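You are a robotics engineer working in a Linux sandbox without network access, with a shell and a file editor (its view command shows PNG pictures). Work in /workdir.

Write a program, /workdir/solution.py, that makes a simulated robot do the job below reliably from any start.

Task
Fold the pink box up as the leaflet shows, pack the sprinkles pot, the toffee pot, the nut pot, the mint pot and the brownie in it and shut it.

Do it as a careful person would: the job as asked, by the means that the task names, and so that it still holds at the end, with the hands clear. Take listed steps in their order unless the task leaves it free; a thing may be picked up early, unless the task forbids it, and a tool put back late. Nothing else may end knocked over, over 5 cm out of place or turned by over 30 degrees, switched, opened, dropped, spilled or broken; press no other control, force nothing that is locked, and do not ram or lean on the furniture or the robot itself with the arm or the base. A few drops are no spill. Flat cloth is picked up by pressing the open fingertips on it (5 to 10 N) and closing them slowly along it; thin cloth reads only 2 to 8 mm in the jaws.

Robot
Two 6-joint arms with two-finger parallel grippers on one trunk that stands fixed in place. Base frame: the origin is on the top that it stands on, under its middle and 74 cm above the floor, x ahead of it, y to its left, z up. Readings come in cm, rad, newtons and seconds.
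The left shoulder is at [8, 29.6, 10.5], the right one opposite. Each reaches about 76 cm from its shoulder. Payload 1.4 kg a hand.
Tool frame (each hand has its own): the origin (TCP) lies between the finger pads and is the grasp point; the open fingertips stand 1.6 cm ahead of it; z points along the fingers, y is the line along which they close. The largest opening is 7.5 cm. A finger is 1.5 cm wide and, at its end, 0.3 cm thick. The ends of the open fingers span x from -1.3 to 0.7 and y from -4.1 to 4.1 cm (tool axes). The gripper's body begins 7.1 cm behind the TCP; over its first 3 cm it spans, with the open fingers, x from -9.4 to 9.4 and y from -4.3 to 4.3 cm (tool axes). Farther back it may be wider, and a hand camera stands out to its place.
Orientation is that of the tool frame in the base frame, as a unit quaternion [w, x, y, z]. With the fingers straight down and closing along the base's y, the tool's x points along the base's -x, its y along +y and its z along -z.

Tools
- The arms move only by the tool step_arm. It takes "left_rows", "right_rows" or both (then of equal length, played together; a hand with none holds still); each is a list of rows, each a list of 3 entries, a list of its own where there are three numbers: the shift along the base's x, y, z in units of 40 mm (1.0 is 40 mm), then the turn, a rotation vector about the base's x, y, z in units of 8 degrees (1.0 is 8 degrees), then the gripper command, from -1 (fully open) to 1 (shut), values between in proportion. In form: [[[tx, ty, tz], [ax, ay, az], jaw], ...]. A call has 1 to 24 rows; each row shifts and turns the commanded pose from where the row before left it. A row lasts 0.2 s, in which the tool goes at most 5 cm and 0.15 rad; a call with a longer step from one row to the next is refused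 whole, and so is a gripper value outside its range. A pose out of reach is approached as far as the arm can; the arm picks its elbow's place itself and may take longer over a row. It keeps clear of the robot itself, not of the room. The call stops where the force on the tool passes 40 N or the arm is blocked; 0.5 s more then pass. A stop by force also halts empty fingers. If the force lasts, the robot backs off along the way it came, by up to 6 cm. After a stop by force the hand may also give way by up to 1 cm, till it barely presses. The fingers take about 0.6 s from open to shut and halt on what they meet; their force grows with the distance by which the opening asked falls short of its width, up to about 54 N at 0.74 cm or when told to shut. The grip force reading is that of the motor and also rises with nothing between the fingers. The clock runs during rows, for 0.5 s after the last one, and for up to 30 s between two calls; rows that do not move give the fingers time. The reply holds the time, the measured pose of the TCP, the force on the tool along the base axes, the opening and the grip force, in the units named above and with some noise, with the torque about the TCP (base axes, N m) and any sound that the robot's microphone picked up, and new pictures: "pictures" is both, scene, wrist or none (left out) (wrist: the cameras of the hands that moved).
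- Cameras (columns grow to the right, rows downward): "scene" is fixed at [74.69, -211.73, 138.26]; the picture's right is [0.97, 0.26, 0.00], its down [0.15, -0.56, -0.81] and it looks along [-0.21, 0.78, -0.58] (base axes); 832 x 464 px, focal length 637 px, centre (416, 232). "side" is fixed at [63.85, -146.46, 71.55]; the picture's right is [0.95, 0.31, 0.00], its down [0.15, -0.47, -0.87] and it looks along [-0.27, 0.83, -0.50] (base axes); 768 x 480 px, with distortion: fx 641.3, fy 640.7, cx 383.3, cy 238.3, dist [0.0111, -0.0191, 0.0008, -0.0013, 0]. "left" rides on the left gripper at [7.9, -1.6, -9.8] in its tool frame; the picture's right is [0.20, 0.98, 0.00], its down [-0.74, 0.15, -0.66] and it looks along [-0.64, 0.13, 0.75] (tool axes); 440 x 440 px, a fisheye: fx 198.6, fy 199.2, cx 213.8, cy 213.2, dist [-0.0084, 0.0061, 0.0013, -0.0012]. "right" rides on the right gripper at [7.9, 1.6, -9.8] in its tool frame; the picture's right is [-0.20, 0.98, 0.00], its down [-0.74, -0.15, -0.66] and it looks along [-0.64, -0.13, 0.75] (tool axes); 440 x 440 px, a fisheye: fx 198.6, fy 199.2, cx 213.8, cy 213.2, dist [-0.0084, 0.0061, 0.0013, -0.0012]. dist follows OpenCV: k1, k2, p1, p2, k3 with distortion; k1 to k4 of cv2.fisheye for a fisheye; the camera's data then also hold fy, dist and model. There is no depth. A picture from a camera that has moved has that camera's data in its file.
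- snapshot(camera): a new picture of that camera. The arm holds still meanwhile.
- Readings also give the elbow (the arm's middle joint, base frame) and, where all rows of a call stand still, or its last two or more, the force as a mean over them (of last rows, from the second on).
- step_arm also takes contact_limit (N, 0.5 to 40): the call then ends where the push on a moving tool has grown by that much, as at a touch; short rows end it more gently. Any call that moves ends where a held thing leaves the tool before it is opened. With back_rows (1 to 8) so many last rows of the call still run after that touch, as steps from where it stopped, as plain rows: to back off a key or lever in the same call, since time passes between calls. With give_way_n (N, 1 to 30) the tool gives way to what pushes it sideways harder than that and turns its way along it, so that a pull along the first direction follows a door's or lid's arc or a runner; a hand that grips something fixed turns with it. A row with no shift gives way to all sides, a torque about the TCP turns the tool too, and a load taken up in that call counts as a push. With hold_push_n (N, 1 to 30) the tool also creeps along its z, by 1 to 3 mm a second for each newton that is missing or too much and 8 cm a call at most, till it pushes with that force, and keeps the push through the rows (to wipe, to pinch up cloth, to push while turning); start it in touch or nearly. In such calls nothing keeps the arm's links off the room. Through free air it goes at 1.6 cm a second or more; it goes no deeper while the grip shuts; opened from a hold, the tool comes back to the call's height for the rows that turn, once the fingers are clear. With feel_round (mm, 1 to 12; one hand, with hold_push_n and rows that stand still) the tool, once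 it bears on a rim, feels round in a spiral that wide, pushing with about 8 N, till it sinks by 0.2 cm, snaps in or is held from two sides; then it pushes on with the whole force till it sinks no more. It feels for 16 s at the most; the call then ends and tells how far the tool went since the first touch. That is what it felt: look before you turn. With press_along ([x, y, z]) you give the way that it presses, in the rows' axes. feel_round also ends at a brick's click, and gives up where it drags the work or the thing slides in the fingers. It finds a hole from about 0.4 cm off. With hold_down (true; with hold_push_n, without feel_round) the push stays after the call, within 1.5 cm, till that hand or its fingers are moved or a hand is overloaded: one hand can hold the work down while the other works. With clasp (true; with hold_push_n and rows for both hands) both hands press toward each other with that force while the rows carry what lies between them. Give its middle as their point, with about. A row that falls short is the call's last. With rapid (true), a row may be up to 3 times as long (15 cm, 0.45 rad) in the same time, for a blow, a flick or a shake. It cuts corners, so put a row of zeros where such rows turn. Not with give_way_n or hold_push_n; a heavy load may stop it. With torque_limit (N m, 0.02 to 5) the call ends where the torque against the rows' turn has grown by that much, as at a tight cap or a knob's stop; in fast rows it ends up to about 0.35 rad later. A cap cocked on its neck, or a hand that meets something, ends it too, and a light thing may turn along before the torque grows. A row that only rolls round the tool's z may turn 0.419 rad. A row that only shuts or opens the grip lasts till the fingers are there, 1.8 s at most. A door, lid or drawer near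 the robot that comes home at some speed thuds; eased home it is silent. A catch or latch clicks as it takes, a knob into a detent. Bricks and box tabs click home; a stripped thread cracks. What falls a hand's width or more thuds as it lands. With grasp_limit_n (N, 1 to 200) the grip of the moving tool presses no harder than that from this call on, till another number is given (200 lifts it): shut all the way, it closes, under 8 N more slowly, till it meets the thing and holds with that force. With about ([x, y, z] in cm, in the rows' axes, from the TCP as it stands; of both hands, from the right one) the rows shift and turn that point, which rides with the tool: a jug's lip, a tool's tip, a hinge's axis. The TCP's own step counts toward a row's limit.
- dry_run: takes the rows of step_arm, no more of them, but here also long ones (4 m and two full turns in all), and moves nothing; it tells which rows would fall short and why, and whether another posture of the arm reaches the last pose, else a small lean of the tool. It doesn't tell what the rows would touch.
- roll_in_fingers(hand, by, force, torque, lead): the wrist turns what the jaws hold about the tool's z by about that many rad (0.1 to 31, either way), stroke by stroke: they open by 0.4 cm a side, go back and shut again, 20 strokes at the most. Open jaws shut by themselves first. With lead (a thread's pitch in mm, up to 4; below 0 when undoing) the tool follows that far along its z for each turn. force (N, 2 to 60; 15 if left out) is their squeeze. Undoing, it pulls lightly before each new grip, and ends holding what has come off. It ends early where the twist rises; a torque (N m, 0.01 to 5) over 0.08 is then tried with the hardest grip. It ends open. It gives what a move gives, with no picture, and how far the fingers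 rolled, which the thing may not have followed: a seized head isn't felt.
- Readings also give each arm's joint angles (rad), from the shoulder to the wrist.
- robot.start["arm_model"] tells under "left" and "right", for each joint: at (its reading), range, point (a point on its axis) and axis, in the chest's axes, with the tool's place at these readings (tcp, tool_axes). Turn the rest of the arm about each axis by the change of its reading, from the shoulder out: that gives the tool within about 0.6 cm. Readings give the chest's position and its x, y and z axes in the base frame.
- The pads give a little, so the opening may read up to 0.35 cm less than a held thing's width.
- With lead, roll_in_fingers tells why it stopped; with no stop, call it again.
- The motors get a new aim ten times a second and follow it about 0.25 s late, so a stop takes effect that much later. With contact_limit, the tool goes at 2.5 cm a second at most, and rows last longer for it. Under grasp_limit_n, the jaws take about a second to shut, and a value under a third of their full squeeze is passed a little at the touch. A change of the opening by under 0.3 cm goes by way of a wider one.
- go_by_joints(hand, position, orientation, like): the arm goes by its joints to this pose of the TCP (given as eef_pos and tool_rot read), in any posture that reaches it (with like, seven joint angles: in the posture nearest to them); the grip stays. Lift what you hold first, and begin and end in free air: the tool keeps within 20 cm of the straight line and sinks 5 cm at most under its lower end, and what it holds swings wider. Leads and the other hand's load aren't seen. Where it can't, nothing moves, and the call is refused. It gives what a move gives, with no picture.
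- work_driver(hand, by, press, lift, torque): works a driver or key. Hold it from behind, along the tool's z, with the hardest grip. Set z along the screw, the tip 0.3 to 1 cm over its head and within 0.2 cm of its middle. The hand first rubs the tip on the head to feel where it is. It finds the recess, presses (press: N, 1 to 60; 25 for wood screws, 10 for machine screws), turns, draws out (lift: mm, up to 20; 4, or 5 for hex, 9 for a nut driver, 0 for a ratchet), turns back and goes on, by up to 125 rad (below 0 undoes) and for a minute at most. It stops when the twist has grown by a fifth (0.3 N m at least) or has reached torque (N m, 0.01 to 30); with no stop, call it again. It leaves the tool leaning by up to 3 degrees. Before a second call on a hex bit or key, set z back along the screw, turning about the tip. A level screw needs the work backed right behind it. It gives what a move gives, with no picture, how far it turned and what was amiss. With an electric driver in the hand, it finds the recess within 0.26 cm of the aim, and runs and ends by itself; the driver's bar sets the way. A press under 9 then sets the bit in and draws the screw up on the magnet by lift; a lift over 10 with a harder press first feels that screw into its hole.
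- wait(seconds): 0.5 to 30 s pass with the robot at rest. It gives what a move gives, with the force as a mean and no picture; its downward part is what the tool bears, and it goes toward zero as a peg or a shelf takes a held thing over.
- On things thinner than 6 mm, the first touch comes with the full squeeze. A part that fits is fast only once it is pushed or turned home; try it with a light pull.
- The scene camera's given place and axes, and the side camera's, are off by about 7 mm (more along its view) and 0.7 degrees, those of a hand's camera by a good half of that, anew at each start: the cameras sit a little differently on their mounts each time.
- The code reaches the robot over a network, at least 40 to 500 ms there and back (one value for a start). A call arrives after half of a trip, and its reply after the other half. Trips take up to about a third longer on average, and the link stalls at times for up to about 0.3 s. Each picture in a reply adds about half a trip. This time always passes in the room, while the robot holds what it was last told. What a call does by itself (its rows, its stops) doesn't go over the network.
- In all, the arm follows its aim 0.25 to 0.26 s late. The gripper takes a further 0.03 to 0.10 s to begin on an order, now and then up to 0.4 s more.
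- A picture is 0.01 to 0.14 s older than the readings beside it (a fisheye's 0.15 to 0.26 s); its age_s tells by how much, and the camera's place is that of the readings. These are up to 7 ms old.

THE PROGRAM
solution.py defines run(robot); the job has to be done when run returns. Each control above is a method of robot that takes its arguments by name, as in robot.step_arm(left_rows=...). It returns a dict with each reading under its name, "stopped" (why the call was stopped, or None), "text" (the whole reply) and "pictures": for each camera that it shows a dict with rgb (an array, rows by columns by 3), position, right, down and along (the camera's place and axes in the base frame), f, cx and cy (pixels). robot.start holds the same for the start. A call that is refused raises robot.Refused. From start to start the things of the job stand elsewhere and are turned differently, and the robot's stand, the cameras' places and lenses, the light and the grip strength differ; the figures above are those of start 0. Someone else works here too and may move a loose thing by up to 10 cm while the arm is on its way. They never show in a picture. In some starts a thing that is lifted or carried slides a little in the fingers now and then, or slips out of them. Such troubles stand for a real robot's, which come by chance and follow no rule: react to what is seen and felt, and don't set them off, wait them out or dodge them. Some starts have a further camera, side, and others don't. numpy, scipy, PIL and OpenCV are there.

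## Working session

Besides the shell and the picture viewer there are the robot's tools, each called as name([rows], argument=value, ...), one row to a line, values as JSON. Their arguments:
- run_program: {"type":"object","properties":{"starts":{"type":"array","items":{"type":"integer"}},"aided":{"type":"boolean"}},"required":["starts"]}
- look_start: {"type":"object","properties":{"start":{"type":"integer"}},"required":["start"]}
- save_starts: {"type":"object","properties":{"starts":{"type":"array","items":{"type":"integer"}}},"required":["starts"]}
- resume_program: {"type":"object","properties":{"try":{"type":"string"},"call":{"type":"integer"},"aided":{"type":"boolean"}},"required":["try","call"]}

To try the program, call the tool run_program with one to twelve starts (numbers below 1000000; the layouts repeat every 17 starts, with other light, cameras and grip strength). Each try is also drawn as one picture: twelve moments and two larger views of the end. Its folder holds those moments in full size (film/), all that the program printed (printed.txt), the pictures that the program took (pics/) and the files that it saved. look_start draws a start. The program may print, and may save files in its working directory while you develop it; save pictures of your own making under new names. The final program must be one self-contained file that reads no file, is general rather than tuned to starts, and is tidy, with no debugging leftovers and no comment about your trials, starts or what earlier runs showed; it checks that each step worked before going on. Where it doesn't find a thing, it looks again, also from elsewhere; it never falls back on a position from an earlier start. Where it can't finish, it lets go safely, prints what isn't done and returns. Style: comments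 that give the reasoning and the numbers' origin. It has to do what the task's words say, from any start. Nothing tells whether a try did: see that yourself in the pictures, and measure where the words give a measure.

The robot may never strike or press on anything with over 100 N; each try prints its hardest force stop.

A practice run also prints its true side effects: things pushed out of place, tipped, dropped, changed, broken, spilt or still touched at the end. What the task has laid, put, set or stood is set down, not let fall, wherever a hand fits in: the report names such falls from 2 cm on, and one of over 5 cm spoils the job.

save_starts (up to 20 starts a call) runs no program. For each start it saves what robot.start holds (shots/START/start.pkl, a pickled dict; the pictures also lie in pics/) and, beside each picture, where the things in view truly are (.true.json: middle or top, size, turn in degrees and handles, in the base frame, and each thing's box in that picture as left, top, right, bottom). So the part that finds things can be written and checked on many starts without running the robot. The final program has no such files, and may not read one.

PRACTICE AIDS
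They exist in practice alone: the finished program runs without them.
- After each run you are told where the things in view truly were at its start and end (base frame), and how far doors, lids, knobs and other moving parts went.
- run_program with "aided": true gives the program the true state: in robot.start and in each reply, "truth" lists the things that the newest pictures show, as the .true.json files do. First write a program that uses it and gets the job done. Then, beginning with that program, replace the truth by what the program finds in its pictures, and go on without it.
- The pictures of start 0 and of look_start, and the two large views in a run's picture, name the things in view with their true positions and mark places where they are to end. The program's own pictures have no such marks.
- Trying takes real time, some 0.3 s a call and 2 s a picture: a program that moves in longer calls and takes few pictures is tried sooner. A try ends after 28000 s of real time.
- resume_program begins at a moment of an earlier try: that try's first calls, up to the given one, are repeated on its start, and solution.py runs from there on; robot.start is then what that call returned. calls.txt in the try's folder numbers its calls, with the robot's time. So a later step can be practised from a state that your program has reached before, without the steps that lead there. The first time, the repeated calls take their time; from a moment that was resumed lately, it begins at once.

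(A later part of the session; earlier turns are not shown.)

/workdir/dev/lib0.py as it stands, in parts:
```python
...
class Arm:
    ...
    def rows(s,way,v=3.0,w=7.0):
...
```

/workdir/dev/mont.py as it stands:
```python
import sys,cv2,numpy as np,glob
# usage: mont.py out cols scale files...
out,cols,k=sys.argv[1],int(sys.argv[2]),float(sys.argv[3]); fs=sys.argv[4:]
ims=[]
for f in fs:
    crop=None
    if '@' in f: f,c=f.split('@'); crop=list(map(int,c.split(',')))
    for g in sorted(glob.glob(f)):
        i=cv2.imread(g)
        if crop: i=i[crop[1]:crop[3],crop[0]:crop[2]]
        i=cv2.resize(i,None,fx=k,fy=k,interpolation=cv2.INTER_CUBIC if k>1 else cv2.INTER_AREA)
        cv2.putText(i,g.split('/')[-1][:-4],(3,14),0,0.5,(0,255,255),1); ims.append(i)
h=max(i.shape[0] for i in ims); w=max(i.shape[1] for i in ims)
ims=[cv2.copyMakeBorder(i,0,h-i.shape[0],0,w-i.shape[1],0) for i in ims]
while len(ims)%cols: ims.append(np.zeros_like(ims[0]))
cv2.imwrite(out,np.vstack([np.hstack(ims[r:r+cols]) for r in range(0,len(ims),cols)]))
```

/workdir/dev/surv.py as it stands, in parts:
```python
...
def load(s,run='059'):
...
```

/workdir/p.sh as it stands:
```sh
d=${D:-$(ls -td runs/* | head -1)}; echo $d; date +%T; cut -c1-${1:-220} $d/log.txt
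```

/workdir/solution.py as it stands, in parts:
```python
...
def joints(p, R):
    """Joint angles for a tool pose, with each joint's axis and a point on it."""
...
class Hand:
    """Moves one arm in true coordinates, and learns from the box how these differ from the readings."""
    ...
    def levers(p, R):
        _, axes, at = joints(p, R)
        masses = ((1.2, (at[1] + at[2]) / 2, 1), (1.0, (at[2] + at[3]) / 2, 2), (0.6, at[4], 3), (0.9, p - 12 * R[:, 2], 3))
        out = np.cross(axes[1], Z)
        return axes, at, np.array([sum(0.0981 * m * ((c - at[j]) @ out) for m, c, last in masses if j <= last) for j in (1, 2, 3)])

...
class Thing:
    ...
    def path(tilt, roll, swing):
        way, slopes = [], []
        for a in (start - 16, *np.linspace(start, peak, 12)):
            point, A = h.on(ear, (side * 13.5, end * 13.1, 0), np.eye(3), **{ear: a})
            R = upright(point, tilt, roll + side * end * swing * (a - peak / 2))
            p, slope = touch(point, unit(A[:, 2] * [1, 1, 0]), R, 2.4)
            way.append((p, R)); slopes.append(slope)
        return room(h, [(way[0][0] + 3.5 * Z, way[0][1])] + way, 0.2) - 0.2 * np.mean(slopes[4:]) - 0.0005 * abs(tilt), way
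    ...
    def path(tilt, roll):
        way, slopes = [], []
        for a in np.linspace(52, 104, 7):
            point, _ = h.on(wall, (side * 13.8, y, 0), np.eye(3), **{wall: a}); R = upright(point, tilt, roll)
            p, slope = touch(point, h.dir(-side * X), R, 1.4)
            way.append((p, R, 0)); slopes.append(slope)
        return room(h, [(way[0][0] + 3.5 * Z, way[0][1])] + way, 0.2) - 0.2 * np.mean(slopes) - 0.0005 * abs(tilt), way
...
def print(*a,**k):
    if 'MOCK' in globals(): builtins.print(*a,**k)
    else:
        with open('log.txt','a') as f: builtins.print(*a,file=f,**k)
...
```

```bash
cd /workdir && sh p.sh 200 | grep -v "^#[0-9]*[rl] \(glance\|look\)" | grep "fit\|peek\|ABORT\|packed\|refind\|room\|saved\|SEARCH\|!!" | cut -c1-230
```

```text
#485    fit r 123/143+159/194 100/140+197/258 box[ 48.3 -63.5] 47.7 back=17~0.5 lid=1~0.7 | T: BOX[48.3,-62.8,0.2] 48 tilt0 back=18 earBL=90 earBR=95 sideL=89 sideR=89
#493    peek BOX[48.3,-62.8,0.2] 48 tilt0 back=18 earBL=90 earBR=95 sideR=89
#495    peek BOX[48.2,-62.9,0.2] 48 tilt0 back=18 earBL=90 earBR=95 flap=20 sideR=89
#497    peek BOX[49.0,-61.5,2.7] 50 tilt16 back=16 earBL=90 earBR=95 flap=122 sideR=89
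#501    peek BOX[48.0,-61.8,0.2] 49 tilt0 back=15 earBL=90 earBR=95 flap=64 lid=-2 sideL=89
#506    fit r 109/131+184/221 111/117+147/242 box[ 47.9 -62.6] 47.5 flap=68~0.5 back=15~0.5 lid=-3~0.8 | T: BOX[48.0,-61.8,0.2] 49 tilt0 back=15 earBL=90 earBR=95 flap=64 lid=-2 sideL=89
#519    peek BOX[47.8,-61.6,2.4] 49 tilt14 back=14 earBL=90 earBR=95 flap=118 sideR=89
#521    peek BOX[47.8,-61.6,2.4] 49 tilt14 back=14 earBL=90 earBR=95 flap=129 sideR=89
#523    peek BOX[47.8,-61.6,2.4] 49 tilt14 back=14 earBL=90 earBR=95 flap=145 sideR=89
#525    peek BOX[47.8,-61.6,2.4] 49 tilt14 back=14 earBL=90 earBR=95 flap=157 sideR=89
#531    fit r 112/117+117/145 73/89+201/263 box[ 48.1 -62.5] 48.2 flap=91~0.6 back=15~0.4 | T: BOX[48.1,-61.8,0.2] 49 tilt0 back=14 earBL=90 earBR=95 flap=86 lid=-2 sideR=89
#538    peek BOX[48.1,-61.8,0.2] 49 tilt0 back=14 earBL=90 earBR=95 flap=86 lid=-2 sideL=89
#540    peek BOX[48.6,-61.2,3.0] 50 tilt13 back=14 earBL=90 earBR=95 flap=86 lid=-3 sideL=89 wingL=20 wingR=3
#542    peek BOX[48.7,-61.3,2.4] 49 tilt14 back=15 earBL=90 earBR=95 flap=86 sideL=89 wingL=128
#546    peek BOX[47.9,-63.2,0.2] 49 tilt0 back=14 earBL=90 earBR=95 flap=86 lid=-2 sideL=89 wingL=66
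#551    fit r 50/67+215/297 83/106+122/175 box[ 48.1 -64. ] 48.2 wingL=66~1.5 back=14~0.5 lid=-1~0.7 | T: BOX[47.9,-63.2,0.2] 49 tilt0 back=14 earBL=90 earBR=95 flap=86 lid=-2 sideR=89 wingL=66
#558    peek BOX[47.9,-63.2,0.2] 49 tilt0 back=14 earBL=90 earBR=95 flap=86 lid=-2 sideR=89 wingL=66
#560    peek BOX[47.4,-64.0,3.5] 48 tilt16 back=13 earBL=90 earBR=95 flap=86 sideR=89 wingL=66 wingR=21
#562    peek BOX[50.3,-62.3,2.4] 52 tilt14 back=14 earBL=90 earBR=95 flap=86 sideR=89 wingL=66 wingR=140
#566    peek BOX[50.6,-62.9,0.2] 49 tilt0 back=14 earBL=90 earBR=95 flap=86 lid=-2 sideR=89 wingL=66 wingR=72
#571    fit r 36/61+177/265 48/70+91/181 box[ 50.4 -64. ] 48.4 wingR=72~1.2 back=13~0.5 lid=-1~0.7 | T: BOX[50.6,-62.9,0.2] 49 tilt0 back=14 earBL=90 earBR=95 flap=86 lid=-2 sideL=89 wingL=66 wingR=72
#580    peek BOX[50.4,-62.7,2.3] 49 tilt14 back=14 earBL=90 earBR=95 flap=86 sideL=89 wingL=125 wingR=72
#582    peek BOX[50.4,-62.7,2.3] 49 tilt14 back=14 earBL=90 earBR=95 flap=86 sideL=89 wingL=138 wingR=72
#584    peek BOX[50.4,-62.7,2.3] 49 tilt14 back=14 earBL=90 earBR=95 flap=86 sideL=89 wingL=152 wingR=72
#586    peek BOX[50.4,-62.7,2.3] 49 tilt14 back=14 earBL=90 earBR=95 flap=86 sideL=89 wingL=162 wingR=72
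#592    fit r 38/45+153/246 53/81+101/178 box[ 50.5 -63.7] 49.7 wingL=98~2.1 back=15~0.5 | T: BOX[50.6,-62.9,0.2] 49 tilt0 back=14 earBL=90 earBR=95 flap=86 lid=-2 sideL=89 wingL=90 wingR=72
#601    peek BOX[50.4,-62.7,2.4] 49 tilt14 back=14 earBL=90 earBR=95 flap=86 sideR=89 wingL=90 wingR=133
#603    peek BOX[50.4,-62.7,2.4] 49 tilt14 back=14 earBL=90 earBR=95 flap=86 sideR=89 wingL=90 wingR=145
#605    peek BOX[50.4,-62.7,2.4] 49 tilt14 back=14 earBL=90 earBR=95 flap=86 sideR=89 wingL=90 wingR=157
#607    peek BOX[50.4,-62.7,2.4] 49 tilt14 back=14 earBL=90 earBR=95 flap=86 sideR=89 wingL=90 wingR=166
#613    fit r 14/25+158/245 19/27+117/238 box[ 50.4 -64. ] 47.4 wingR=102~1.7 back=15~0.5 | T: BOX[50.6,-62.9,0.2] 49 tilt0 back=15 earBL=90 earBR=95 flap=86 sideL=89 wingL=90 wingR=93
=== saved c at call 613
#619    fit r 15/23+59/191 16/19+112/204 box[ 50.2 -64.4] 47.9  | T: BOX[50.6,-62.9,0.2] 49 tilt0 back=15 earBL=90 earBR=95 earFR=90 front=89 inner=90 sideL=89 sideR=89 top=90
   room 0.87 0.86
   refind brownie(83.7,4.9,147|0.83) [brownie(83.3,4.8,153|0.96), pot(77.6,13.1,-12|0.96)]
   room 0.63 0.86
   packed False
#638    peek BOX[50.4,-63.2,0.2] 49 tilt0 back=15 earBL=90 earBR=95 front=89 inner=90 sideL=89 sideR=90 top=89
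   room 0.9 0.88
   refind pot(71.5,11.7,-6|0.95) [pot(70.3,11.1,-12|0.95), pot(71.5,16.9,-12|0.91), pot(76.7,13.6,-12|0.86), brownie(81.8,5.1,151|0.80)]
   room 0.89 0.88
   packed True
#652    peek BOX[50.4,-63.2,0.2] 49 tilt0 back=15 earBL=90 earBR=95 front=89 inner=90 sideL=89 sideR=90 top=89
   room 0.58 0.88
   refind pot(76.7,13.6,-12|0.86) [pot(72.3,17.7,-12|0.96), pot(76.8,14.1,-12|0.94), brownie(80.8,5.8,86|0.82)]
   room 0.18 0.84
   !! leaflet -0.6 3 [  8.    4.  -16.6] 60 25 9 of 4 right move_thing:1281
   !! leaflet -1.2 0 [  8.    4.  -16.6] 60 24 8 of 1 right move_thing:1281
   !! leaflet -1.8 0 [  8.    4.  -16.6] 60 25 8 of 1 right move_thing:1281
   !! leaflet -1.8 0 [  8.    4.  -16.6] 60 25 8 of 1 right move_thing:1282
   !! leaflet -1.8 0 [  8.    4.  -16.6] 60 25 8 of 1 right move_thing:1284
   !! leaflet -1.0 0 [  8.    4.  -16.6] 61 25 10 of 2 right move_thing:1284
   packed False
#661    peek BOX[50.4,-63.2,0.2] 49 tilt0 back=15 earBR=95 inner=90 sideR=90 top=89 wingR=93
   room 0.17 0.26
   !! leaflet 1.0 0 [  8.    4.  -16.6] 61 25 14 of 12 right move_thing:1277
   refind pot(72.3,17.7,-12|0.96) [pot(72.0,18.0,-12|0.96), pot(79.1,13.5,-12|0.82), pot(80.3,7.1,-12|0.72)]
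   room 0.93 0.53
   packed False
#680    peek BOX[50.4,-63.2,0.2] 49 tilt0 back=15 earBR=95 lid=-2 sideR=90 wingR=93
   room 0.88 0.75
   refind pot(15.5,19.0,275|0.95) [pot(15.1,18.7,-12|0.91)]
   room 0.89 0.75
   packed True
#696    peek BOX[50.4,-63.2,0.2] 49 tilt0 back=15 earBL=90 earBR=95 front=89 inner=90 sideL=89 sideR=90 top=89
#700    fit r 17/17+108/193 11/18+82/179 box[ 50.1 -64.3] 47.9  | T: BOX[50.4,-63.2,0.2] 49 tilt0 back=15 earBL=90 earBR=95 earFL=90 front=89 inner=90 sideL=89 sideR=90 top=89
=== saved d at call 700
#712    fit r 27/34+133/234 31/47+96/222 box[ 31.7 -36.1] 32.8  | T: BOX[31.4,-35.6,0.2] 34 tilt0 back=15 earBL=90 earBR=95 earFL=90 front=89 inner=90 sideL=89 sideR=90 top=89
=== saved e at call 712
#721    fit l 28/30+91/161 11/38+182/223 33/36+111/173 box[31.1 35.3] 146.1  | T: BOX[31.4,-35.6,0.2] 34 tilt0 back=15 earBL=90 earBR=95 earFL=90 lid=-2 sideL=89 sideR=90 wingL=90 wingR=93
#724    fit r 2/3+57/72 box[ 31.6 -36.1] 32.9  | T: BOX[31.4,-35.6,0.2] 34 tilt0 flap=86 front=89 inner=90 lid=-2 sideL=89 sideR=90 top=89 wingL=90 wingR=93
#732    peek BOX[31.4,-35.8,0.2] 34 tilt0 flap=86 front=89 inner=90 lid=-2 sideL=89 sideR=90 top=89 wingL=90 wingR=93
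#738    peek BOX[31.4,-35.8,0.2] 34 tilt0 flap=86 front=90 inner=90 lid=-2 sideL=89 sideR=90 top=89 wingL=90 wingR=93
#744    peek BOX[31.5,-35.9,0.2] 34 tilt0 flap=86 front=89 inner=90 lid=3 sideL=89 sideR=90 top=89 wingL=90 wingR=93
#750    peek BOX[36.2,-45.6,0.9] 31 tilt5 back=42 earBL=90 earBR=95 flap=86 lid=4 sideL=89 sideR=90 top=89 wingR=93
#755    peek BOX[39.6,-52.7,0.2] 28 tilt0 back=41 earBL=90 earBR=95 flap=86 lid=4 sideL=89 sideR=90 wingL=90 wingR=93
#758    peek BOX[40.6,-55.2,0.2] 27 tilt0 back=38 earBL=90 earBR=95 flap=86 lid=3 sideL=89 sideR=90 wingL=90 wingR=93
#760    peek BOX[41.2,-56.5,0.2] 26 tilt0 back=34 earBL=90 earBR=95 flap=86 lid=3 sideL=89 sideR=90 wingL=90 wingR=93
#762    peek BOX[41.5,-57.3,0.2] 26 tilt0 back=33 earBL=90 earBR=95 flap=86 lid=2 sideL=89 sideR=90 wingL=90 wingR=93
#764    peek BOX[41.5,-57.4,0.2] 26 tilt0 back=33 earBL=90 earBR=95 flap=86 lid=2 sideL=89 sideR=90 wingL=90 wingR=93
#766    peek BOX[41.5,-57.4,0.2] 26 tilt0 back=33 earBL=90 earBR=95 flap=86 lid=2 sideL=89 sideR=90 wingL=90 wingR=93
#769    peek BOX[41.6,-57.4,0.2] 26 tilt0 back=33 earBL=90 earBR=95 flap=86 lid=2 sideL=89 sideR=90 wingL=90 wingR=93
#771    peek BOX[41.6,-57.5,0.2] 26 tilt0 back=32 earBL=90 earBR=95 flap=86 lid=2 sideL=89 sideR=90 wingL=90 wingR=93
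#773    peek BOX[41.6,-57.5,0.2] 26 tilt0 back=31 earBL=90 earBR=95 flap=86 lid=2 sideL=89 sideR=90 wingL=90 wingR=93
#775    peek BOX[41.6,-57.5,0.2] 26 tilt0 back=31 earBL=90 earBR=95 flap=86 lid=2 sideL=89 sideR=90 wingL=90 wingR=93
#777    peek BOX[41.6,-57.5,0.2] 26 tilt0 back=32 earBL=90 earBR=95 flap=86 lid=2 sideL=89 sideR=90 wingL=90 wingR=93
#779    peek BOX[41.6,-57.5,0.2] 26 tilt0 back=36 earBL=90 earBR=95 flap=86 lid=3 sideL=89 sideR=90 wingL=90 wingR=93
#785    fit r 0/6+25/137 0/3+1/91 box[ 31.7 -36.1] 30.6 lid=87~3.8 back=92~3.8 | T: BOX[41.5,-57.5,0.2] 26 tilt0 back=12 earBL=90 earBR=94 flap=86 lid=-3 sideL=89 sideR=90 wingL=90 wingR=93
#786    fit r 1/5+24/130 3/23+8/95 box[ 33.7 -42.1] 19.4 lid=87~2.7 back=89~2.8 | T: BOX[41.5,-57.5,0.2] 26 tilt0 back=12 earBL=90 earBR=94 flap=86 lid=-3 sideL=89 sideR=90 wingL=90 wingR=93
#786    fit r 0/5+11/134 2/14+6/100 box[ 33.2 -41.9] 34.1 lid=88~5.3 back=88~5.4 | T: BOX[41.5,-57.5,0.2] 26 tilt0 back=12 earBL=90 earBR=94 flap=86 lid=-3 sideL=89 sideR=90 wingL=90 wingR=93
#786    fit r 0/4+27/151 10/22+10/93 box[ 31.9 -42.1] 5.1 lid=93~1.6 back=88~1.6 | T: BOX[41.5,-57.5,0.2] 26 tilt0 back=12 earBL=90 earBR=94 flap=86 lid=-3 sideL=89 sideR=90 wingL=90 wingR=93
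   SEARCHED [0, 0, 0]
#791    fit r 0/3+1/57 4/33+8/104 box[ 33.1 -42. ] 16.3 lid=49~3.0 back=88~2.5 | T: BOX[41.5,-57.5,0.2] 26 tilt0 back=12 earBL=90 earBR=94 flap=86 lid=-3 sideL=89 wingL=90 wingR=93
#792    fit r 2/4+31/146 1/5+8/148 box[ 34.2 -43.3] 27.5 lid=91~2.6 back=91~3.2 | T: BOX[41.5,-57.5,0.2] 26 tilt0 back=12 earBL=90 earBR=94 flap=86 lid=-3 sideL=89 wingL=90 wingR=93
#792    fit r 0/5+6/81 1/5+15/147 box[ 33.5 -42.1] 12.2 lid=90~5.4 back=90~5.4 | T: BOX[41.5,-57.5,0.2] 26 tilt0 back=12 earBL=90 earBR=94 flap=86 lid=-3 sideL=89 wingL=90 wingR=93
#792    fit r 0/2+8/83 0/8+16/143 box[ 32.1 -40. ] -1.8 lid=90~2.1 back=87~2.0 | T: BOX[41.5,-57.5,0.2] 26 tilt0 back=12 earBL=90 earBR=94 flap=86 lid=-3 sideL=89 wingL=90 wingR=93
   SEARCHED [0, 0, 0]
#797    fit r 2/5+12/132 2/8+14/91 box[ 33.3 -41.6] 26.7 lid=92~1.3 back=86~2.2 | T: BOX[41.5,-57.5,0.2] 26 tilt0 back=12 earBL=90 earBR=94 flap=86 lid=-3 sideL=89 sideR=90 wingL=90 wingR=93
#798    fit r 0/7+24/190 8/21+18/148 box[ 37.5 -51.6] 31.3 lid=91~5.2 back=91~5.2 | T: BOX[41.5,-57.5,0.2] 26 tilt0 back=12 earBL=90 earBR=94 flap=86 lid=-3 sideL=89 sideR=90 wingL=90 wingR=93
#798    fit r 3/10+26/144 0/21+3/90 box[ 38.9 -50.8] 19.7 lid=71~2.8 back=88~3.3 | T: BOX[41.5,-57.5,0.2] 26 tilt0 back=12 earBL=90 earBR=94 flap=86 lid=-3 sideL=89 sideR=90 wingL=90 wingR=93
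#798    fit r 2/22+8/126 1/4+10/146 box[ 37.  -53.6] 43.0 lid=90~5.2 back=89~5.2 | T: BOX[41.5,-57.5,0.2] 26 tilt0 back=12 earBL=90 earBR=94 flap=86 lid=-3 sideL=89 sideR=90 wingL=90 wingR=93
   SEARCHED [0, 0, 0]
ABORT GiveUp('the box is not to be seen') ['job:1561', 'look:887']
```

View /workdir/runs/070_start26/film.png

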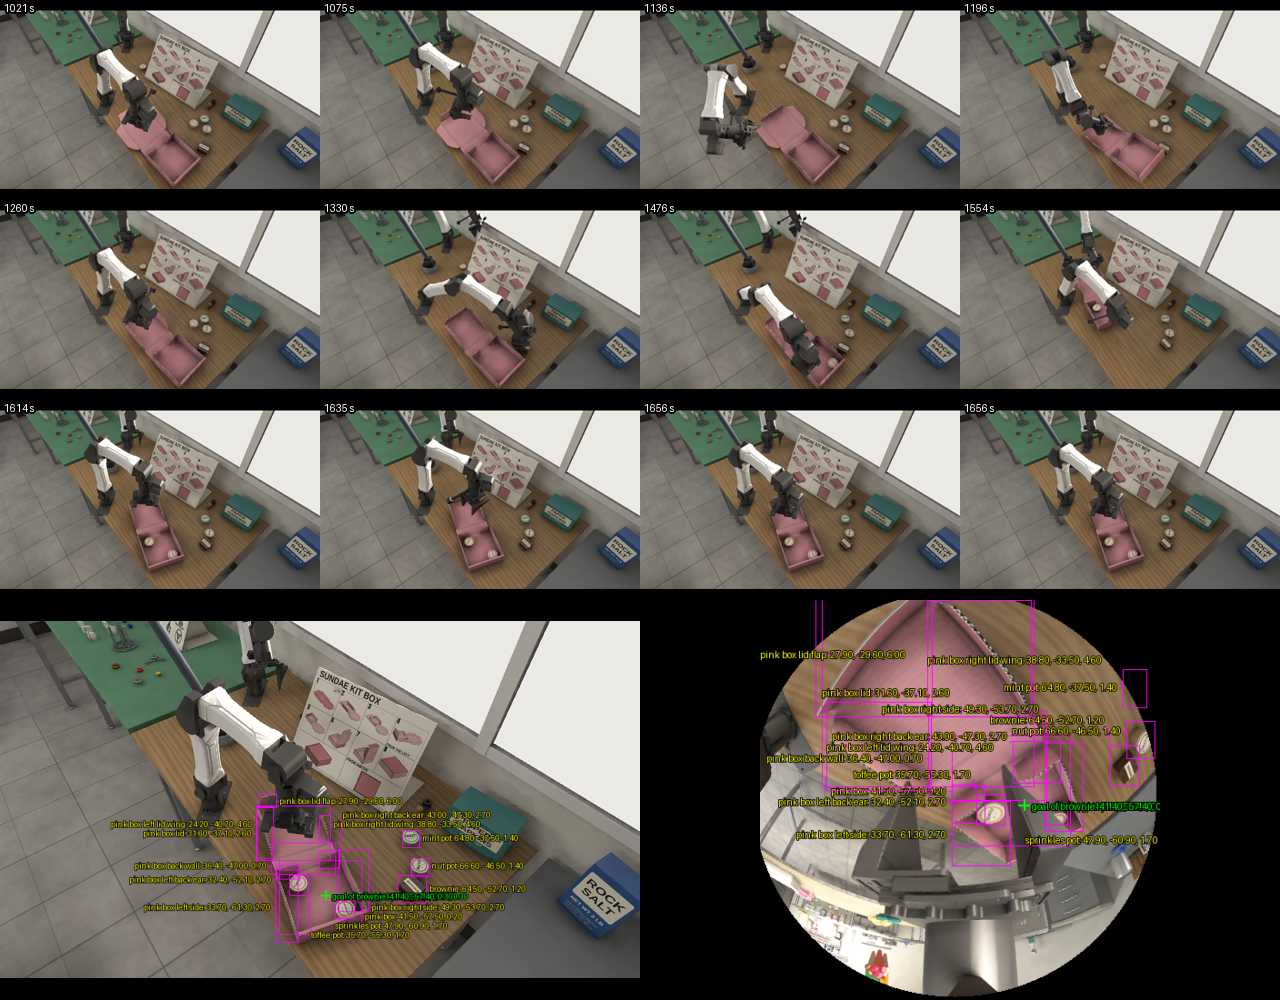

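```bash
cd /workdir && sh p.sh 200 | awk '/^#724/,/^#758/' | cut -c1-200; echo; sh p.sh 200 | awk '/^#619/,/^#696/' | grep -v "peek\|fit" | cut -c1-170
```

```text
#724    fit r 2/3+57/72 box[ 31.6 -36.1] 32.9  | T: BOX[31.4,-35.6,0.2] 34 tilt0 flap=86 front=89 inner=90 lid=-2 sideL=89 sideR=90 top=89 wingL=90 wingR=93
#725r shut:1385       t=1538 box[-0.07 -9.52  7.93] err[ 0.32 -0.55 -0.43] r[-0.6  0.4 -0.6] F[-1.  2. -1.] o=0.51/0.50 g=0.2  
#726r shut:1385       t=1538 box[-0.2  -9.34  7.82] err[ 0.19 -0.37 -0.23] r[-0.1  0.7 -0.5] F[ 0. -0.  2.] o=0.51/0.50 g=0.1  
#727r shut:1385       t=1540 box[-0.54 -8.88  7.63] err[ 0.03 -0.28 -0.66] r[ 0.2  1.1 -0.2] F[ 1. -3.  1.] o=0.51/0.50 g=0.0  
#728r shut:1385       t=1541 box[-0.38 -9.17  7.91] err[ 0.04 -0.49 -0.81] r[-0.2  1.1  0.1] F[-0. -1. -1.] o=0.51/0.50 g=0.0  
#729r shut:1385       t=1542 box[-0.28 -9.08  8.04] err[ 0.1  -0.49 -0.79] r[-0.2  0.7  0.1] F[ 0.  1. -1.] o=0.51/0.50 g=0.1  
#730r shut:1386       t=1544 box[-0.37 -8.74  7.56] err[ 0.05 -0.26 -0.6 ] r[0.3 0.8 0.2] F[ 1. -3.  1.] o=0.51/0.50 g=0.0  
#731r shut:1386       t=1545 box[-0.34 -9.1   7.21] err[ 0.31  0.47 -0.01] r[ 2.3  0.1 -1.1] F[0. 0. 4.] o=0.46/0.50 g=0.2  
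#732    peek BOX[31.4,-35.8,0.2] 34 tilt0 flap=86 front=89 inner=90 lid=-2 sideL=89 sideR=90 top=89 wingL=90 wingR=93
#733l shut:1387       t=1546 box[-5.17 33.38  4.43] err[-0.06  0.5  -0.55] r[ 1.1  0.6 -0.2] F[-0.  2. -1.] o=0.0/0.00 g=40.0  
#734l shut:1387       t=1548 box[-5.04 32.7   5.26] err[ 0.02  0.31 -0.27] r[ 0.6  0.5 -0.4] F[-1.  2.  1.] o=0.0/0.00 g=39.6  
#735l shut:1387       t=1549 box[-5.01 32.69  5.18] err[ 0.12  0.13 -0.06] r[-0.1  0.2 -0.5] F[2. 1. 1.] o=0.0/0.00 g=40.3  
#736l shut:1387       t=1550 box[-5.17 32.7   5.15] err[ 0.06 -0.06  0.11] r[-0.6 -0.2 -0.7] F[ 1. -2. -2.] o=0.0/0.00 g=39.6  
#737l shut:1387       t=1552 box[-5.48 30.59  3.07] err[ 0.02  0.34 -0.35] r[ 0.8  0.1 -0.8] F[0. 2. 1.] o=0.0/0.00 g=40.4  
#738    peek BOX[31.4,-35.8,0.2] 34 tilt0 flap=86 front=90 inner=90 lid=-2 sideL=89 sideR=90 top=89 wingL=90 wingR=93
#739l shut:1389       t=1553 box[-5.34 30.07  4.04] err[ 0.15 -0.07  0.15] r[-0.8 -0.5 -0.6] F[-0. -0. -2.] o=0.0/0.00 g=40.3  
#740l shut:1389       t=1554 box[-5.25 29.33  6.41] err[ 0.24 -0.12  0.25] r[-1.1 -0.6 -0.3] F[ 0.  0. -2.] o=0.0/0.00 g=39.7  
#741l shut:1389       t=1555 box[-5.23 28.52  8.39] err[0.25 0.04 0.08] r[-0.9 -0.5 -0.2] F[ 0. -1. -1.] o=0.0/0.00 g=40.2  
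#742l shut:1389       t=1557 box[-5.07 27.13 10.29] err[ 0.26 -0.02  0.04] r[-0.4 -0.6 -0.1] F[-1.  0. -2.] o=0.0/0.00 g=40.0  
#743l shut:1389       t=1558 box[-4.75 25.72 11.62] err[ 0.3   0.29 -0.38] r[ 0.7 -0.6  0.1] F[-0.  3. -0.] o=0.0/0.00 g=39.5  
#744    peek BOX[31.5,-35.9,0.2] 34 tilt0 flap=86 front=89 inner=90 lid=3 sideL=89 sideR=90 top=89 wingL=90 wingR=93
#745l shut:1389       t=1560 box[-4.36 23.5  13.05] err[ 0.26  0.49 -0.59] r[ 1.5 -0.3  0.2] F[-1.  3. -0.] o=0.0/0.00 g=39.1  
#746l shut:1389       t=1562 box[-4.33 20.48 14.46] err[-0.1   0.24 -0.53] r[ 0.9 -0.1 -0.8] F[-0.  3.  0.] o=0.0/0.00 g=40.0  
#747l shut:1389       t=1563 box[-3.79 17.4  15.97] err[0.07 0.05 0.15] r[-0.7 -0.4 -0.8] F[-1.  3. -1.] o=0.0/0.00 g=40.0  
#748l shut:1389       t=1564 box[-3.4  14.52 16.23] err[0.07 0.06 0.13] r[-0.5 -0.3 -0.9] F[-1.  3.  0.] o=0.0/0.00 g=39.9  
#749l shut:1389       t=1566 box[-2.97 11.78 16.05] err[0.13 0.1  0.2 ] r[-0.5 -0.2 -0.8] F[ 0.  4. -1.] o=0.0/0.00 g=40.1  
#750    peek BOX[36.2,-45.6,0.9] 31 tilt5 back=42 earBL=90 earBR=95 flap=86 lid=4 sideL=89 sideR=90 top=89 wingR=93
#751l shut:1389       t=1568 box[-3.05  9.03 15.6 ] err[ 0.08 -0.02  0.12] r[-0.3 -0.3 -0.8] F[-0.  3. -0.] o=0.0/0.00 g=40.3  
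#752l shut:1389       t=1569 box[-3.12  7.57 14.8 ] err[0.05 0.08 0.04] r[-0.3 -0.2 -0.8] F[-1.  4. -0.] o=0.0/0.00 g=40.6  
#753l shut:1389       t=1570 box[-3.15  6.32 13.87] err[0.06 0.11 0.03] r[-0.1 -0.1 -1. ] F[-0.  4.  0.] o=0.0/0.00 g=40.1  
#754l shut:1389       t=1571 box[-3.19  5.   13.26] err[0.01 0.12 0.19] r[-0.3 -0.4 -0.3] F[-1.  4.  1.] o=0.0/0.00 g=39.6  
#755    peek BOX[39.6,-52.7,0.2] 28 tilt0 back=41 earBL=90 earBR=95 flap=86 lid=4 sideL=89 sideR=90 wingL=90 wingR=93
#756l shut:1389       t=1573 box[-3.01  3.67 12.63] err[0.19 0.06 0.46] r[-1.3 -0.2 -0.1] F[-0.  4. -0.] o=0.0/0.00 g=40.1  
#757l shut:1389       t=1574 box[-3.    2.54 11.59] err[0.18 0.02 0.54] r[-1.4  0.1  0. ] F[-1.  5. -0.] o=0.0/0.00 g=39.8  
#758    peek BOX[40.6,-55.2,0.2] 27 tilt0 back=38 earBL=90 earBR=95 flap=86 lid=3 sideL=89 sideR=90 wingL=90 wingR=93

   room 0.87 0.86
#620r move_thing:1277 t=1322 box[14.69 -3.16  5.58] err[-0.   -0.02 -0.12] r[ 1.1 -0.5 -0.4] F[-0. -0.  1.] o=7.49/7.50 g=0.1  
   refind brownie(83.7,4.9,147|0.83) [brownie(83.3,4.8,153|0.96), pot(77.6,13.1,-12|0.96)]
   room 0.63 0.86
#622r move_thing:1281 t=1324 box[14.34 -2.58  3.37] err[-0.3   0.12 -0.97] r[ 1.9  0.3 -1.6] F[ 3. -5.  0.] o=7.49/7.50 g=0.0  
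#623r move_thing:1281 t=1325 box[14.77 -2.86  3.16] err[-0.16 -0.03 -0.85] r[ 1.5  0.1 -1. ] F[ 2. -7.  0.] o=7.49/7.50 g=0.1  
#624r move_thing:1281 t=1326 box[14.93 -3.07  2.61] err[ 0.14 -0.39 -0.37] r[ 0.2 -0.1 -0.2] F[ 1.  1. -0.] o=7.48/7.50 g=0.0  
#625r move_thing:1282 t=1330 box[14.85 -3.04  2.58] err[ 0.06 -0.37 -0.41] r[ 0.1 -0.1 -0.3] F[-1.  4.  0.] o=4.99/0.00 g=10.2  
#626r move_thing:1289 t=1332 box[-0.36 -0.28 10.07] err[-0.13 -0.5  -0.74] r[ 0.8  0.5 -1.4] F[-0. -4. -1.] o=4.99/0.00 g=10.1  
#627r move_thing:1289 t=1334 box[-0.32  0.36  8.63] err[-0.09  0.13 -1.1 ] r[ 2.4  0.4 -1.1] F[-1. -7.  0.] o=4.99/0.00 g=9.9  
#628r move_thing:1289 t=1335 box[-0.32  0.26  8.4 ] err[-0.18  0.17 -1.14] r[ 2.6  0.6 -0.8] F[-1. -5. -0.] o=4.99/0.00 g=10.3  
#629r move_thing:1289 t=1336 box[-0.21  0.12  3.79] err[-0.17  0.08 -0.69] r[ 1.6  0.8 -0.4] F[-1. -3. -1.] o=4.98/0.00 g=9.5  
#630r move_thing:1289 t=1337 box[-0.02 -0.25  3.26] err[ 0.03 -0.4   0.13] r[-0.2  0.3  0.3] F[-1.  1.  3.] o=4.98/0.00 g=9.9  
#631r move_thing:1289 t=1340 box[14.63 -2.48  9.86] err[-0.01  0.23 -0.88] r[1.8 0.3 0.7] F[ 1. -3.  0.] o=4.98/0.00 g=9.4  
#632r move_thing:1289 t=1341 box[14.56 -2.44  8.23] err[-0.08  0.27 -1.21] r[2.2 0.4 0.5] F[ 2. -6.  1.] o=4.98/0.00 g=9.6  
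#633r move_thing:1289 t=1342 box[14.86 -3.41  9.28] err[ 0.15 -0.44 -0.06] r[-0.  -0.3  0.5] F[-1.  4. -1.] o=4.98/0.00 g=9.5  
#634r move_thing:1289 t=1344 box[14.6  -2.67  2.67] err[ 0.11 -0.4  -0.43] r[ 0.2 -0.1  0.3] F[-1.  1. -1.] o=4.98/0.00 g=9.6  
#635r move_thing:1289 t=1345 box[14.64 -2.76  2.51] err[ 0.11 -0.46 -0.05] r[-0.1 -0.  -0. ] F[ 0. -4.  6.] o=4.98/0.00 g=9.8  
#636r move_thing:1291 t=1347 box[14.59 -2.77  2.44] err[ 0.07 -0.47 -0.12] r[-0.  -0.1  0.1] F[1. 0. 0.] o=5.99/6.00 g=0.0  
#637r move_thing:1291 t=1348 box[14.78 -2.92  8.94] err[ 0.26 -0.61 -0.73] r[-0.1 -0.1  0. ] F[ 0. -1. -1.] o=5.99/6.00 g=0.0  
   packed False
   room 0.9 0.88
#639r move_thing:1277 t=1352 box[21.82  8.85  5.27] err[-0.18  0.16 -0.43] r[ 1.8  0.8 -0.6] F[-1.  0.  1.] o=7.48/7.50 g=0.1  
   refind pot(71.5,11.7,-6|0.95) [pot(70.3,11.1,-12|0.95), pot(71.5,16.9,-12|0.91), pot(76.7,13.6,-12|0.86), brownie(81.8,5.1,151|0.80)]
   room 0.89 0.88
#641r move_thing:1281 t=1356 box[21.25  9.67  3.91] err[-0.13 -0.16 -0.72] r[ 1.1  0.7 -1.3] F[ 2. -2.  0.] o=6.8/6.80 g=0.1  
#642r move_thing:1281 t=1357 box[21.3  10.01  3.18] err[-0.22  0.01 -0.87] r[ 1.8  1.  -1. ] F[ 2. -3. -0.] o=6.8/6.80 g=0.0  
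#643r move_thing:1281 t=1358 box[21.44  9.72  2.91] err[-0.16 -0.11 -0.4 ] r[ 1.3  0.6 -0.6] F[ 1. -0.  1.] o=6.8/6.80 g=0.1  
#644r move_thing:1282 t=1361 box[21.48  9.55  2.98] err[-0.13 -0.27 -0.33] r[ 0.9  0.3 -0.5] F[-1.  2.  1.] o=4.47/0.00 g=9.6  
#645r move_thing:1289 t=1364 box[ 3.57 -4.92 10.81] err[-0.18 -0.5  -0.02] r[ 0.1  0.1 -1. ] F[1. 1. 1.] o=4.47/0.00 g=10.0  
#646r move_thing:1289 t=1365 box[ 3.57 -4.26  8.98] err[-0.19  0.16 -1.06] r[ 2.2  0.2 -0.8] F[ 1. -7.  0.] o=4.47/0.00 g=9.4  
#647r move_thing:1289 t=1366 box[ 3.72 -4.52  8.75] err[-0.22  0.06 -1.04] r[ 2.7  0.  -0.9] F[ 1. -5.  0.] o=4.47/0.00 g=9.6  
#648r move_thing:1289 t=1368 box[ 3.96 -4.52  4.42] err[-0.01 -0.04 -0.26] r[ 1.2 -0.2 -0.6] F[-0. -1. -0.] o=4.47/0.00 g=9.9  
#649r move_thing:1289 t=1369 box[ 3.85 -4.81  3.23] err[ 0.08 -0.44  0.23] r[-0.3 -0.5 -0.4] F[-1.  5.  5.] o=4.47/0.00 g=9.4  
#650r move_thing:1291 t=1371 box[ 3.86 -4.89  2.87] err[ 0.1  -0.51 -0.13] r[-0.  -0.5 -0.4] F[-1.  7. -0.] o=5.58/5.60 g=0.1  
#651r move_thing:1291 t=1373 box[ 3.91 -5.1   9.04] err[ 0.14 -0.72 -0.56] r[-0.1 -0.3 -0.4] F[-1. -0. -2.] o=5.58/5.60 g=0.0  
   packed True
   room 0.58 0.88
#653r move_thing:1277 t=1377 box[23.56  3.5   5.34] err[-0.21  0.1  -0.36] r[1.3 0.3 0.5] F[-2.  5. -0.] o=7.47/7.50 g=0.1  
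   refind pot(76.7,13.6,-12|0.86) [pot(72.3,17.7,-12|0.96), pot(76.8,14.1,-12|0.94), brownie(80.8,5.8,86|0.82)]
   room 0.18 0.84
   !! leaflet -0.6 3 [  8.    4.  -16.6] 60 25 9 of 4 right move_thing:1281
#655r move_thing:1281 t=1381 box[24.59  2.87  4.47] err[ 0.18 -0.43 -0.1 ] r[ 0.1 -0.5  0.4] F[-5.  5. -0.] o=6.8/6.80 g=0.1  
   !! leaflet -1.2 0 [  8.    4.  -16.6] 60 24 8 of 1 right move_thing:1281
#656r move_thing:1281 t=1382 box[23.85  3.81  2.5 ] err[-0.37  0.08 -0.87] r[1.7 0.4 0.6] F[ 5. -3.  2.] o=6.8/6.80 g=0.1  
   !! leaflet -1.8 0 [  8.    4.  -16.6] 60 25 8 of 1 right move_thing:1281
#657r move_thing:1281 t=1384 box[24.55  3.25  2.95] err[-0.22  0.03 -0.29] r[1.8 0.5 0.7] F[-2.  1.  2.] o=6.8/6.80 g=0.1  
   !! leaflet -1.8 0 [  8.    4.  -16.6] 60 25 8 of 1 right move_thing:1282
#658r move_thing:1282 t=1389 box[24.7   2.84  2.89] err[-0.07 -0.38 -0.35] r[ 0.3 -0.3 -0.1] F[ 1. -3.  1.] o=0.0/0.00 g=13.4  
   !! leaflet -1.8 0 [  8.    4.  -16.6] 60 25 8 of 1 right move_thing:1284
#659r move_thing:1284 t=1390 box[24.84  2.68  3.04] err[ 0.07 -0.54 -0.2 ] r[-0.3 -0.6 -0. ] F[-3.  3. -0.] o=7.48/7.50 g=0.1  
   !! leaflet -1.0 0 [  8.    4.  -16.6] 61 25 10 of 2 right move_thing:1284
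#660r move_thing:1284 t=1392 box[24.99  1.94  7.09] err[ 0.15 -0.74  0.05] r[-0.8 -0.7 -0.3] F[-3.  5. -1.] o=7.48/7.50 g=0.2  
   packed False
   room 0.17 0.26
   !! leaflet 1.0 0 [  8.    4.  -16.6] 61 25 14 of 12 right move_thing:1277
#662r move_thing:1277 t=1396 box[27.72  7.33  5.64] err[-0.32 -0.29 -0.15] r[ 0.5  0.2 -0.7] F[-1.  0.  0.] o=7.48/7.50 g=0.0  
   refind pot(72.3,17.7,-12|0.96) [pot(72.0,18.0,-12|0.96), pot(79.1,13.5,-12|0.82), pot(80.3,7.1,-12|0.72)]
   room 0.93 0.53
#664r move_thing:1281 t=1400 box[28.35  7.1   4.68] err[ 0.05 -0.72 -0.01] r[-0.7 -0.5 -1.9] F[-1.  2.  1.] o=6.78/6.80 g=0.0  
#665r move_thing:1281 t=1402 box[27.84  8.43  2.4 ] err[-0.41 -0.1  -1.  ] r[ 1.7  1.1 -1.2] F[ 3. -3. -0.] o=6.78/6.80 g=0.0  
#666r move_thing:1281 t=1403 box[28.39  7.76  2.63] err[-0.33 -0.16 -0.86] r[ 1.4  0.9 -0.2] F[ 3. -5.  0.] o=6.78/6.80 g=0.1  
#667r move_thing:1282 t=1406 box[28.77  7.33  3.23] err[ 0.05 -0.58 -0.26] r[-0.1 -0.2 -0.2] F[ 3. -4.  5.] o=4.48/0.00 g=10.7  
#668r move_thing:1289 t=1409 box[ 3.76  4.75 10.17] err[-0.1  -0.09 -0.81] r[ 1.5  0.3 -0.9] F[ 1. -5. -0.] o=4.48/0.00 g=11.2  
#669r move_thing:1289 t=1410 box[3.68 4.79 9.3 ] err[-0.18 -0.05 -0.79] r[ 1.8  0.3 -0.9] F[ 1. -5.  0.] o=4.48/0.00 g=11.6  
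#670r move_thing:1289 t=1411 box[3.88 4.76 8.8 ] err[-0.16 -0.13 -0.77] r[ 1.9  0.3 -1. ] F[ 1. -6. -0.] o=4.48/0.00 g=11.4  
#671r move_thing:1289 t=1413 box[3.93 4.97 4.14] err[-0.1  -0.   -0.32] r[ 1.4  0.3 -0.7] F[-0.  1.  2.] o=4.48/0.00 g=11.1  
#672r move_thing:1289 t=1414 box[3.95 4.08 3.68] err[-0.01 -0.76  0.58] r[-1.2 -0.2 -0.5] F[-2.  4. 11.] o=4.48/0.00 g=11.1  
#673r move_thing:1289 t=1417 box[28.11  7.86 10.51] err[-0.19  0.05 -0.44] r[1.1 0.4 0.5] F[-2.  3. -1.] o=4.48/0.00 g=11.3  
#674r move_thing:1289 t=1418 box[28.68  7.04  9.92] err[ 0.38 -0.77  0.13] r[-1.1 -1.2  0.6] F[-2.  4. -1.] o=4.48/0.00 g=11.2  
#675r move_thing:1289 t=1420 box[27.63  8.71  7.33] err[-0.29  0.12 -1.03] r[1.8 0.7 0.4] F[ 2. -5. -0.] o=4.48/0.00 g=11.5  
#676r move_thing:1289 t=1421 box[28.33  7.64  4.1 ] err[-0.27 -0.06 -0.31] r[1.1 0.5 0.1] F[-2.  2. -0.] o=4.48/0.00 g=11.0  
#677r move_thing:1289 t=1422 box[28.68  7.1   3.03] err[ 0.11 -0.77  0.24] r[-0.9 -0.5 -0.2] F[-3.  4.  2.] o=4.48/0.00 g=11.6  
#678r move_thing:1291 t=1424 box[28.65  7.24  2.8 ] err[ 0.08 -0.63  0.  ] r[-0.4 -0.1 -0.2] F[0. 0. 1.] o=5.58/5.60 g=0.1  
#679r move_thing:1291 t=1425 box[28.64  7.24  8.96] err[ 0.08 -0.63 -0.82] r[-0.1 -0.  -0.2] F[ 1. -1. -2.] o=5.58/5.60 g=0.2  
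   packed False
   room 0.88 0.75
#682r move_thing:1277 t=1434 box[31.66 63.64  5.8 ] err[-0.51 -0.53 -0.14] r[0.5 1.2 0. ] F[-1. -0.  2.] o=7.49/7.50 g=0.1  
   refind pot(15.5,19.0,275|0.95) [pot(15.1,18.7,-12|0.91)]
   room 0.89 0.75
#684r move_thing:1281 t=1437 box[31.51 63.91  4.26] err[-0.31 -0.63 -0.44] r[ 0.   0.7 -1.7] F[ 2.  0. -1.] o=6.78/6.80 g=0.1  
#685r move_thing:1281 t=1438 box[31.98 64.63  3.57] err[-0.15 -0.53 -0.27] r[ 0.2  0.5 -1. ] F[0. 0. 1.] o=6.78/6.80 g=0.1  
#686r move_thing:1281 t=1439 box[31.69 64.59  2.49] err[-0.29 -0.48 -0.29] r[ 0.4  0.6 -0.4] F[-1. -0.  1.] o=6.78/6.80 g=0.0  
#687r move_thing:1282 t=1442 box[31.95 64.63  2.44] err[-0.02 -0.44 -0.33] r[ 0.5  0.2 -0.4] F[ 0. -0.  3.] o=4.44/0.00 g=10.0  
#689r move_thing:1289 t=1452 box[-3.98  4.86 10.45] err[-0.12  0.06 -0.59] r[ 1.6  0.1 -1. ] F[ 1. -4.  1.] o=4.44/0.00 g=10.4  
#690r move_thing:1289 t=1452 box[-4.02  4.93  9.27] err[-0.16  0.13 -0.84] r[ 1.9  0.  -0.8] F[-0. -6. -0.] o=4.44/0.00 g=10.6  
#691r move_thing:1289 t=1454 box[-3.87  4.9   8.8 ] err[-0.16  0.22 -0.84] r[ 2.1  0.  -1.1] F[-0. -5.  1.] o=4.44/0.00 g=9.8  
#692r move_thing:1289 t=1455 box[-3.84  4.54  4.07] err[-0.13 -0.03 -0.48] r[ 1.4 -0.2 -0.8] F[ 1. -1.  0.] o=4.44/0.00 g=10.1  
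#693r move_thing:1289 t=1456 box[-3.8   4.84  2.85] err[-0.07  0.   -0.44] r[ 1.  -0.4 -0.6] F[-1. -1.  0.] o=4.44/0.00 g=10.4  
#694r move_thing:1291 t=1458 box[-3.71  4.66  2.9 ] err[ 0.03 -0.17 -0.39] r[ 0.5 -0.4 -0.5] F[-0.  2. -0.] o=5.54/5.60 g=0.1  
#695r move_thing:1291 t=1459 box[-3.69  4.02  9.4 ] err[ 0.05 -0.82 -0.63] r[-0.5 -0.3 -0.6] F[ 1.  1. -0.] o=5.54/5.60 g=0.1  
   packed True
```

```bash
cd /workdir && ls runs/070_start26/pics | tail -60 | head -40; cat runs/070_start26/calls.txt | sed -n '730,760p' | cut -c1-100
```

```text
781_right.json
781_right.png
786_left.json
786_left.png
788_left.json
788_left.png
790_left.json
790_left.png
793_right.json
793_right.png
801_side.json
801_side.png
807_side.json
807_side.png
814_side.json
814_side.png
820_side.json
820_side.png
825_side.json
825_side.png
828_side.json
828_side.png
830_side.json
830_side.png
832_side.json
832_side.png
834_side.json
834_side.png
836_side.json
836_side.png
839_side.json
839_side.png
841_side.json
841_side.png
843_side.json
843_side.png
845_side.json
845_side.png
847_side.json
847_side.png
730 1543.5 s step_arm
731 1545.1 s step_arm
732 1545.4 s snapshot
733 1546.5 s step_arm
734 1547.7 s step_arm
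735 1549.0 s step_arm
736 1550.2 s step_arm
737 1551.5 s step_arm
738 1551.9 s snapshot
739 1553.0 s step_arm
740 1554.2 s step_arm
741 1555.4 s step_arm
742 1556.9 s step_arm
743 1558.3 s step_arm
744 1558.6 s snapshot
745 1560.2 s step_arm
746 1561.6 s step_arm
747 1563.0 s step_arm
748 1564.4 s step_arm
749 1565.9 s step_arm
750 1566.1 s snapshot
751 1567.7 s step_arm
752 1568.9 s step_arm
753 1570.1 s step_arm
754 1571.3 s step_arm
755 1571.6 s snapshot
756 1573.0 s step_arm
757 1574.2 s step_arm
758 1574.4 s snapshot
759 1575.9 s step_arm
760 1576.2 s snapshot
```

```bash
cd /workdir && cat > dev/t16.py <<'E'
import sys,pickle,glob; sys.path.insert(0,'.')
from solution import *
import builtins
for run in sys.argv[1:]:
    L=pickle.load(open(f'runs/{run}/moves.pkl','rb')); rows=[]; last=None
    for cmd,p,R,F,T,st in L:
        qc,qm=joints(*cmd)[0],joints(p,R)[0]
        if last is not None and not st and np.abs(F).max()<8: rows.append(np.r_[np.degrees(qc-qm),np.degrees(qm-last),Hand.levers(p,R)[2]])
        last=qm
    A=np.array(rows); builtins.print(run,len(A))
    for j in range(6):
        o=[]
        for sg in (1,-1):
            k=(A[:,6+j]*sg>0.3)&(A[:,6+j]*sg<12); o.append(np.percentile(A[k,j],[10,30,50,70,90]).round(2) if k.sum()>3 else None)
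        builtins.print(' J',j+1,*o)
E
ls runs/*/moves.pkl | tail -14; python3 dev/t16.py 070_start26 062_start26 $(ls runs | grep -v start26 | tail -3)
```

```text
runs/059_start39/moves.pkl
runs/060_start21/moves.pkl
runs/060_start26/moves.pkl
runs/060_start3/moves.pkl
runs/061_start3/moves.pkl
runs/062_start26/moves.pkl
runs/063_start26/moves.pkl
runs/064_start26/moves.pkl
runs/065_start26/moves.pkl
runs/066_start26/moves.pkl
runs/067_start26/moves.pkl
runs/068_start26/moves.pkl
runs/069_start26/moves.pkl
runs/070_start26/moves.pkl
070_start26 187
 J 1 [-0.63 -0.28  0.07  0.32  0.56] [-0.55 -0.36 -0.19  0.06  0.27]
 J 2 [-1.85 -1.34 -0.87  0.09  0.58] [-2.3  -1.8  -1.31 -0.98 -0.21]
 J 3 [-0.55  0.37  1.49  2.21  2.92] [-1.13 -0.53 -0.22  0.96  3.07]
 J 4 [-1.62 -0.26  0.69  1.25  1.87] [-2.49 -1.8  -0.89 -0.34  0.92]
 J 5 [-0.19  0.19  0.44  0.62  0.94] [-1.07 -0.89 -0.67 -0.27 -0.05]
 J 6 [-0.72  0.02  0.31  0.48  0.58] [-1.04 -0.75 -0.69 -0.53 -0.17]
062_start26 223
 J 1 [-0.04  0.18  0.31  0.41  0.55] [-0.02  0.05  0.15  0.23  0.39]
 J 2 [-0.2  -0.03  0.07  0.17  0.27] [-0.67 -0.51 -0.36 -0.21  0.06]
 J 3 [-0.36 -0.07  0.14  0.33  0.69] [-0.6  -0.24 -0.08  0.05  0.44]
 J 4 [-0.4   0.27  0.51  1.1   1.92] [-1.07 -0.75 -0.43 -0.14  0.28]
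 J 5 [-0.9   0.06  0.33  0.48  0.7 ] [-0.54 -0.32 -0.26  0.13  0.59]
 J 6 [-0.04  0.37  0.5   0.68  1.25] [-0.81 -0.69 -0.58 -0.27  0.23]
060_start21 83
 J 1 None None
 J 2 [-0.68 -0.07  0.08  0.22  0.28] [-1.34 -0.84 -0.4  -0.35 -0.05]
 J 3 [0.02 0.38 0.64 0.92 2.24] [-0.45  0.01  0.21  1.04  2.08]
 J 4 [-1.26 -0.67 -0.07  0.28  0.65] [-1.67 -1.29 -1.11 -0.77 -0.4 ]
 J 5 None [-0.58 -0.49 -0.44 -0.3  -0.07]
 J 6 [-0.48 -0.18  0.    0.34  0.54] [-0.77 -0.57 -0.42 -0.14  0.11]
060_start3 53
 J 1 None [-0.09 -0.09 -0.03  0.02  0.04]
 J 2 [0.07 0.16 0.25 0.4  0.82] [-0.47 -0.31 -0.2  -0.11 -0.01]
 J 3 [-0.18 -0.06  0.04  0.12  0.29] [-1.33 -0.59 -0.17 -0.07  0.18]
 J 4 [0.09 0.27 0.44 0.84 1.11] [-0.97 -0.74 -0.48 -0.36 -0.02]
 J 5 [-0.5  -0.28  0.34  0.37  0.65] [-0.3  -0.21 -0.14 -0.06  0.07]
 J 6 [-0.28  0.31  0.51  0.69  0.91] [-0.71 -0.65 -0.62 -0.59 -0.53]
061_start3 151
 J 1 [-0.1  -0.02  0.03  0.07  0.24] [-0.17 -0.12 -0.05  0.    0.03]
 J 2 [0.03 0.22 0.37 0.46 0.78] [-0.3  -0.11 -0.06  0.07  0.4 ]
 J 3 [-0.59 -0.34 -0.13  0.02  0.3 ] [-0.78 -0.39 -0.28 -0.15 -0.06]
 J 4 [-1.06  0.35  0.51  1.17  1.87] [-1.07 -0.6  -0.47 -0.11  0.07]
 J 5 [-0.62  0.15  0.3   0.42  0.57] [-0.52 -0.41 -0.15  0.51  0.86]
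 J 6 [-0.55  0.33  0.53  0.67  0.88] [-0.98 -0.69 -0.43 -0.23  0.35]
```

```bash
cd /workdir && python3 dev/mont.py /tmp/m.png 2 2 'runs/070_start26/pics/801_side.png@230,60,550,300' 'runs/070_start26/pics/807_side.png@230,60,550,300' 'runs/070_start26/pics/814_side.png@230,60,550,300' 'runs/070_start26/pics/820_side.png@230,60,550,300'
```

```text
(no output)
```

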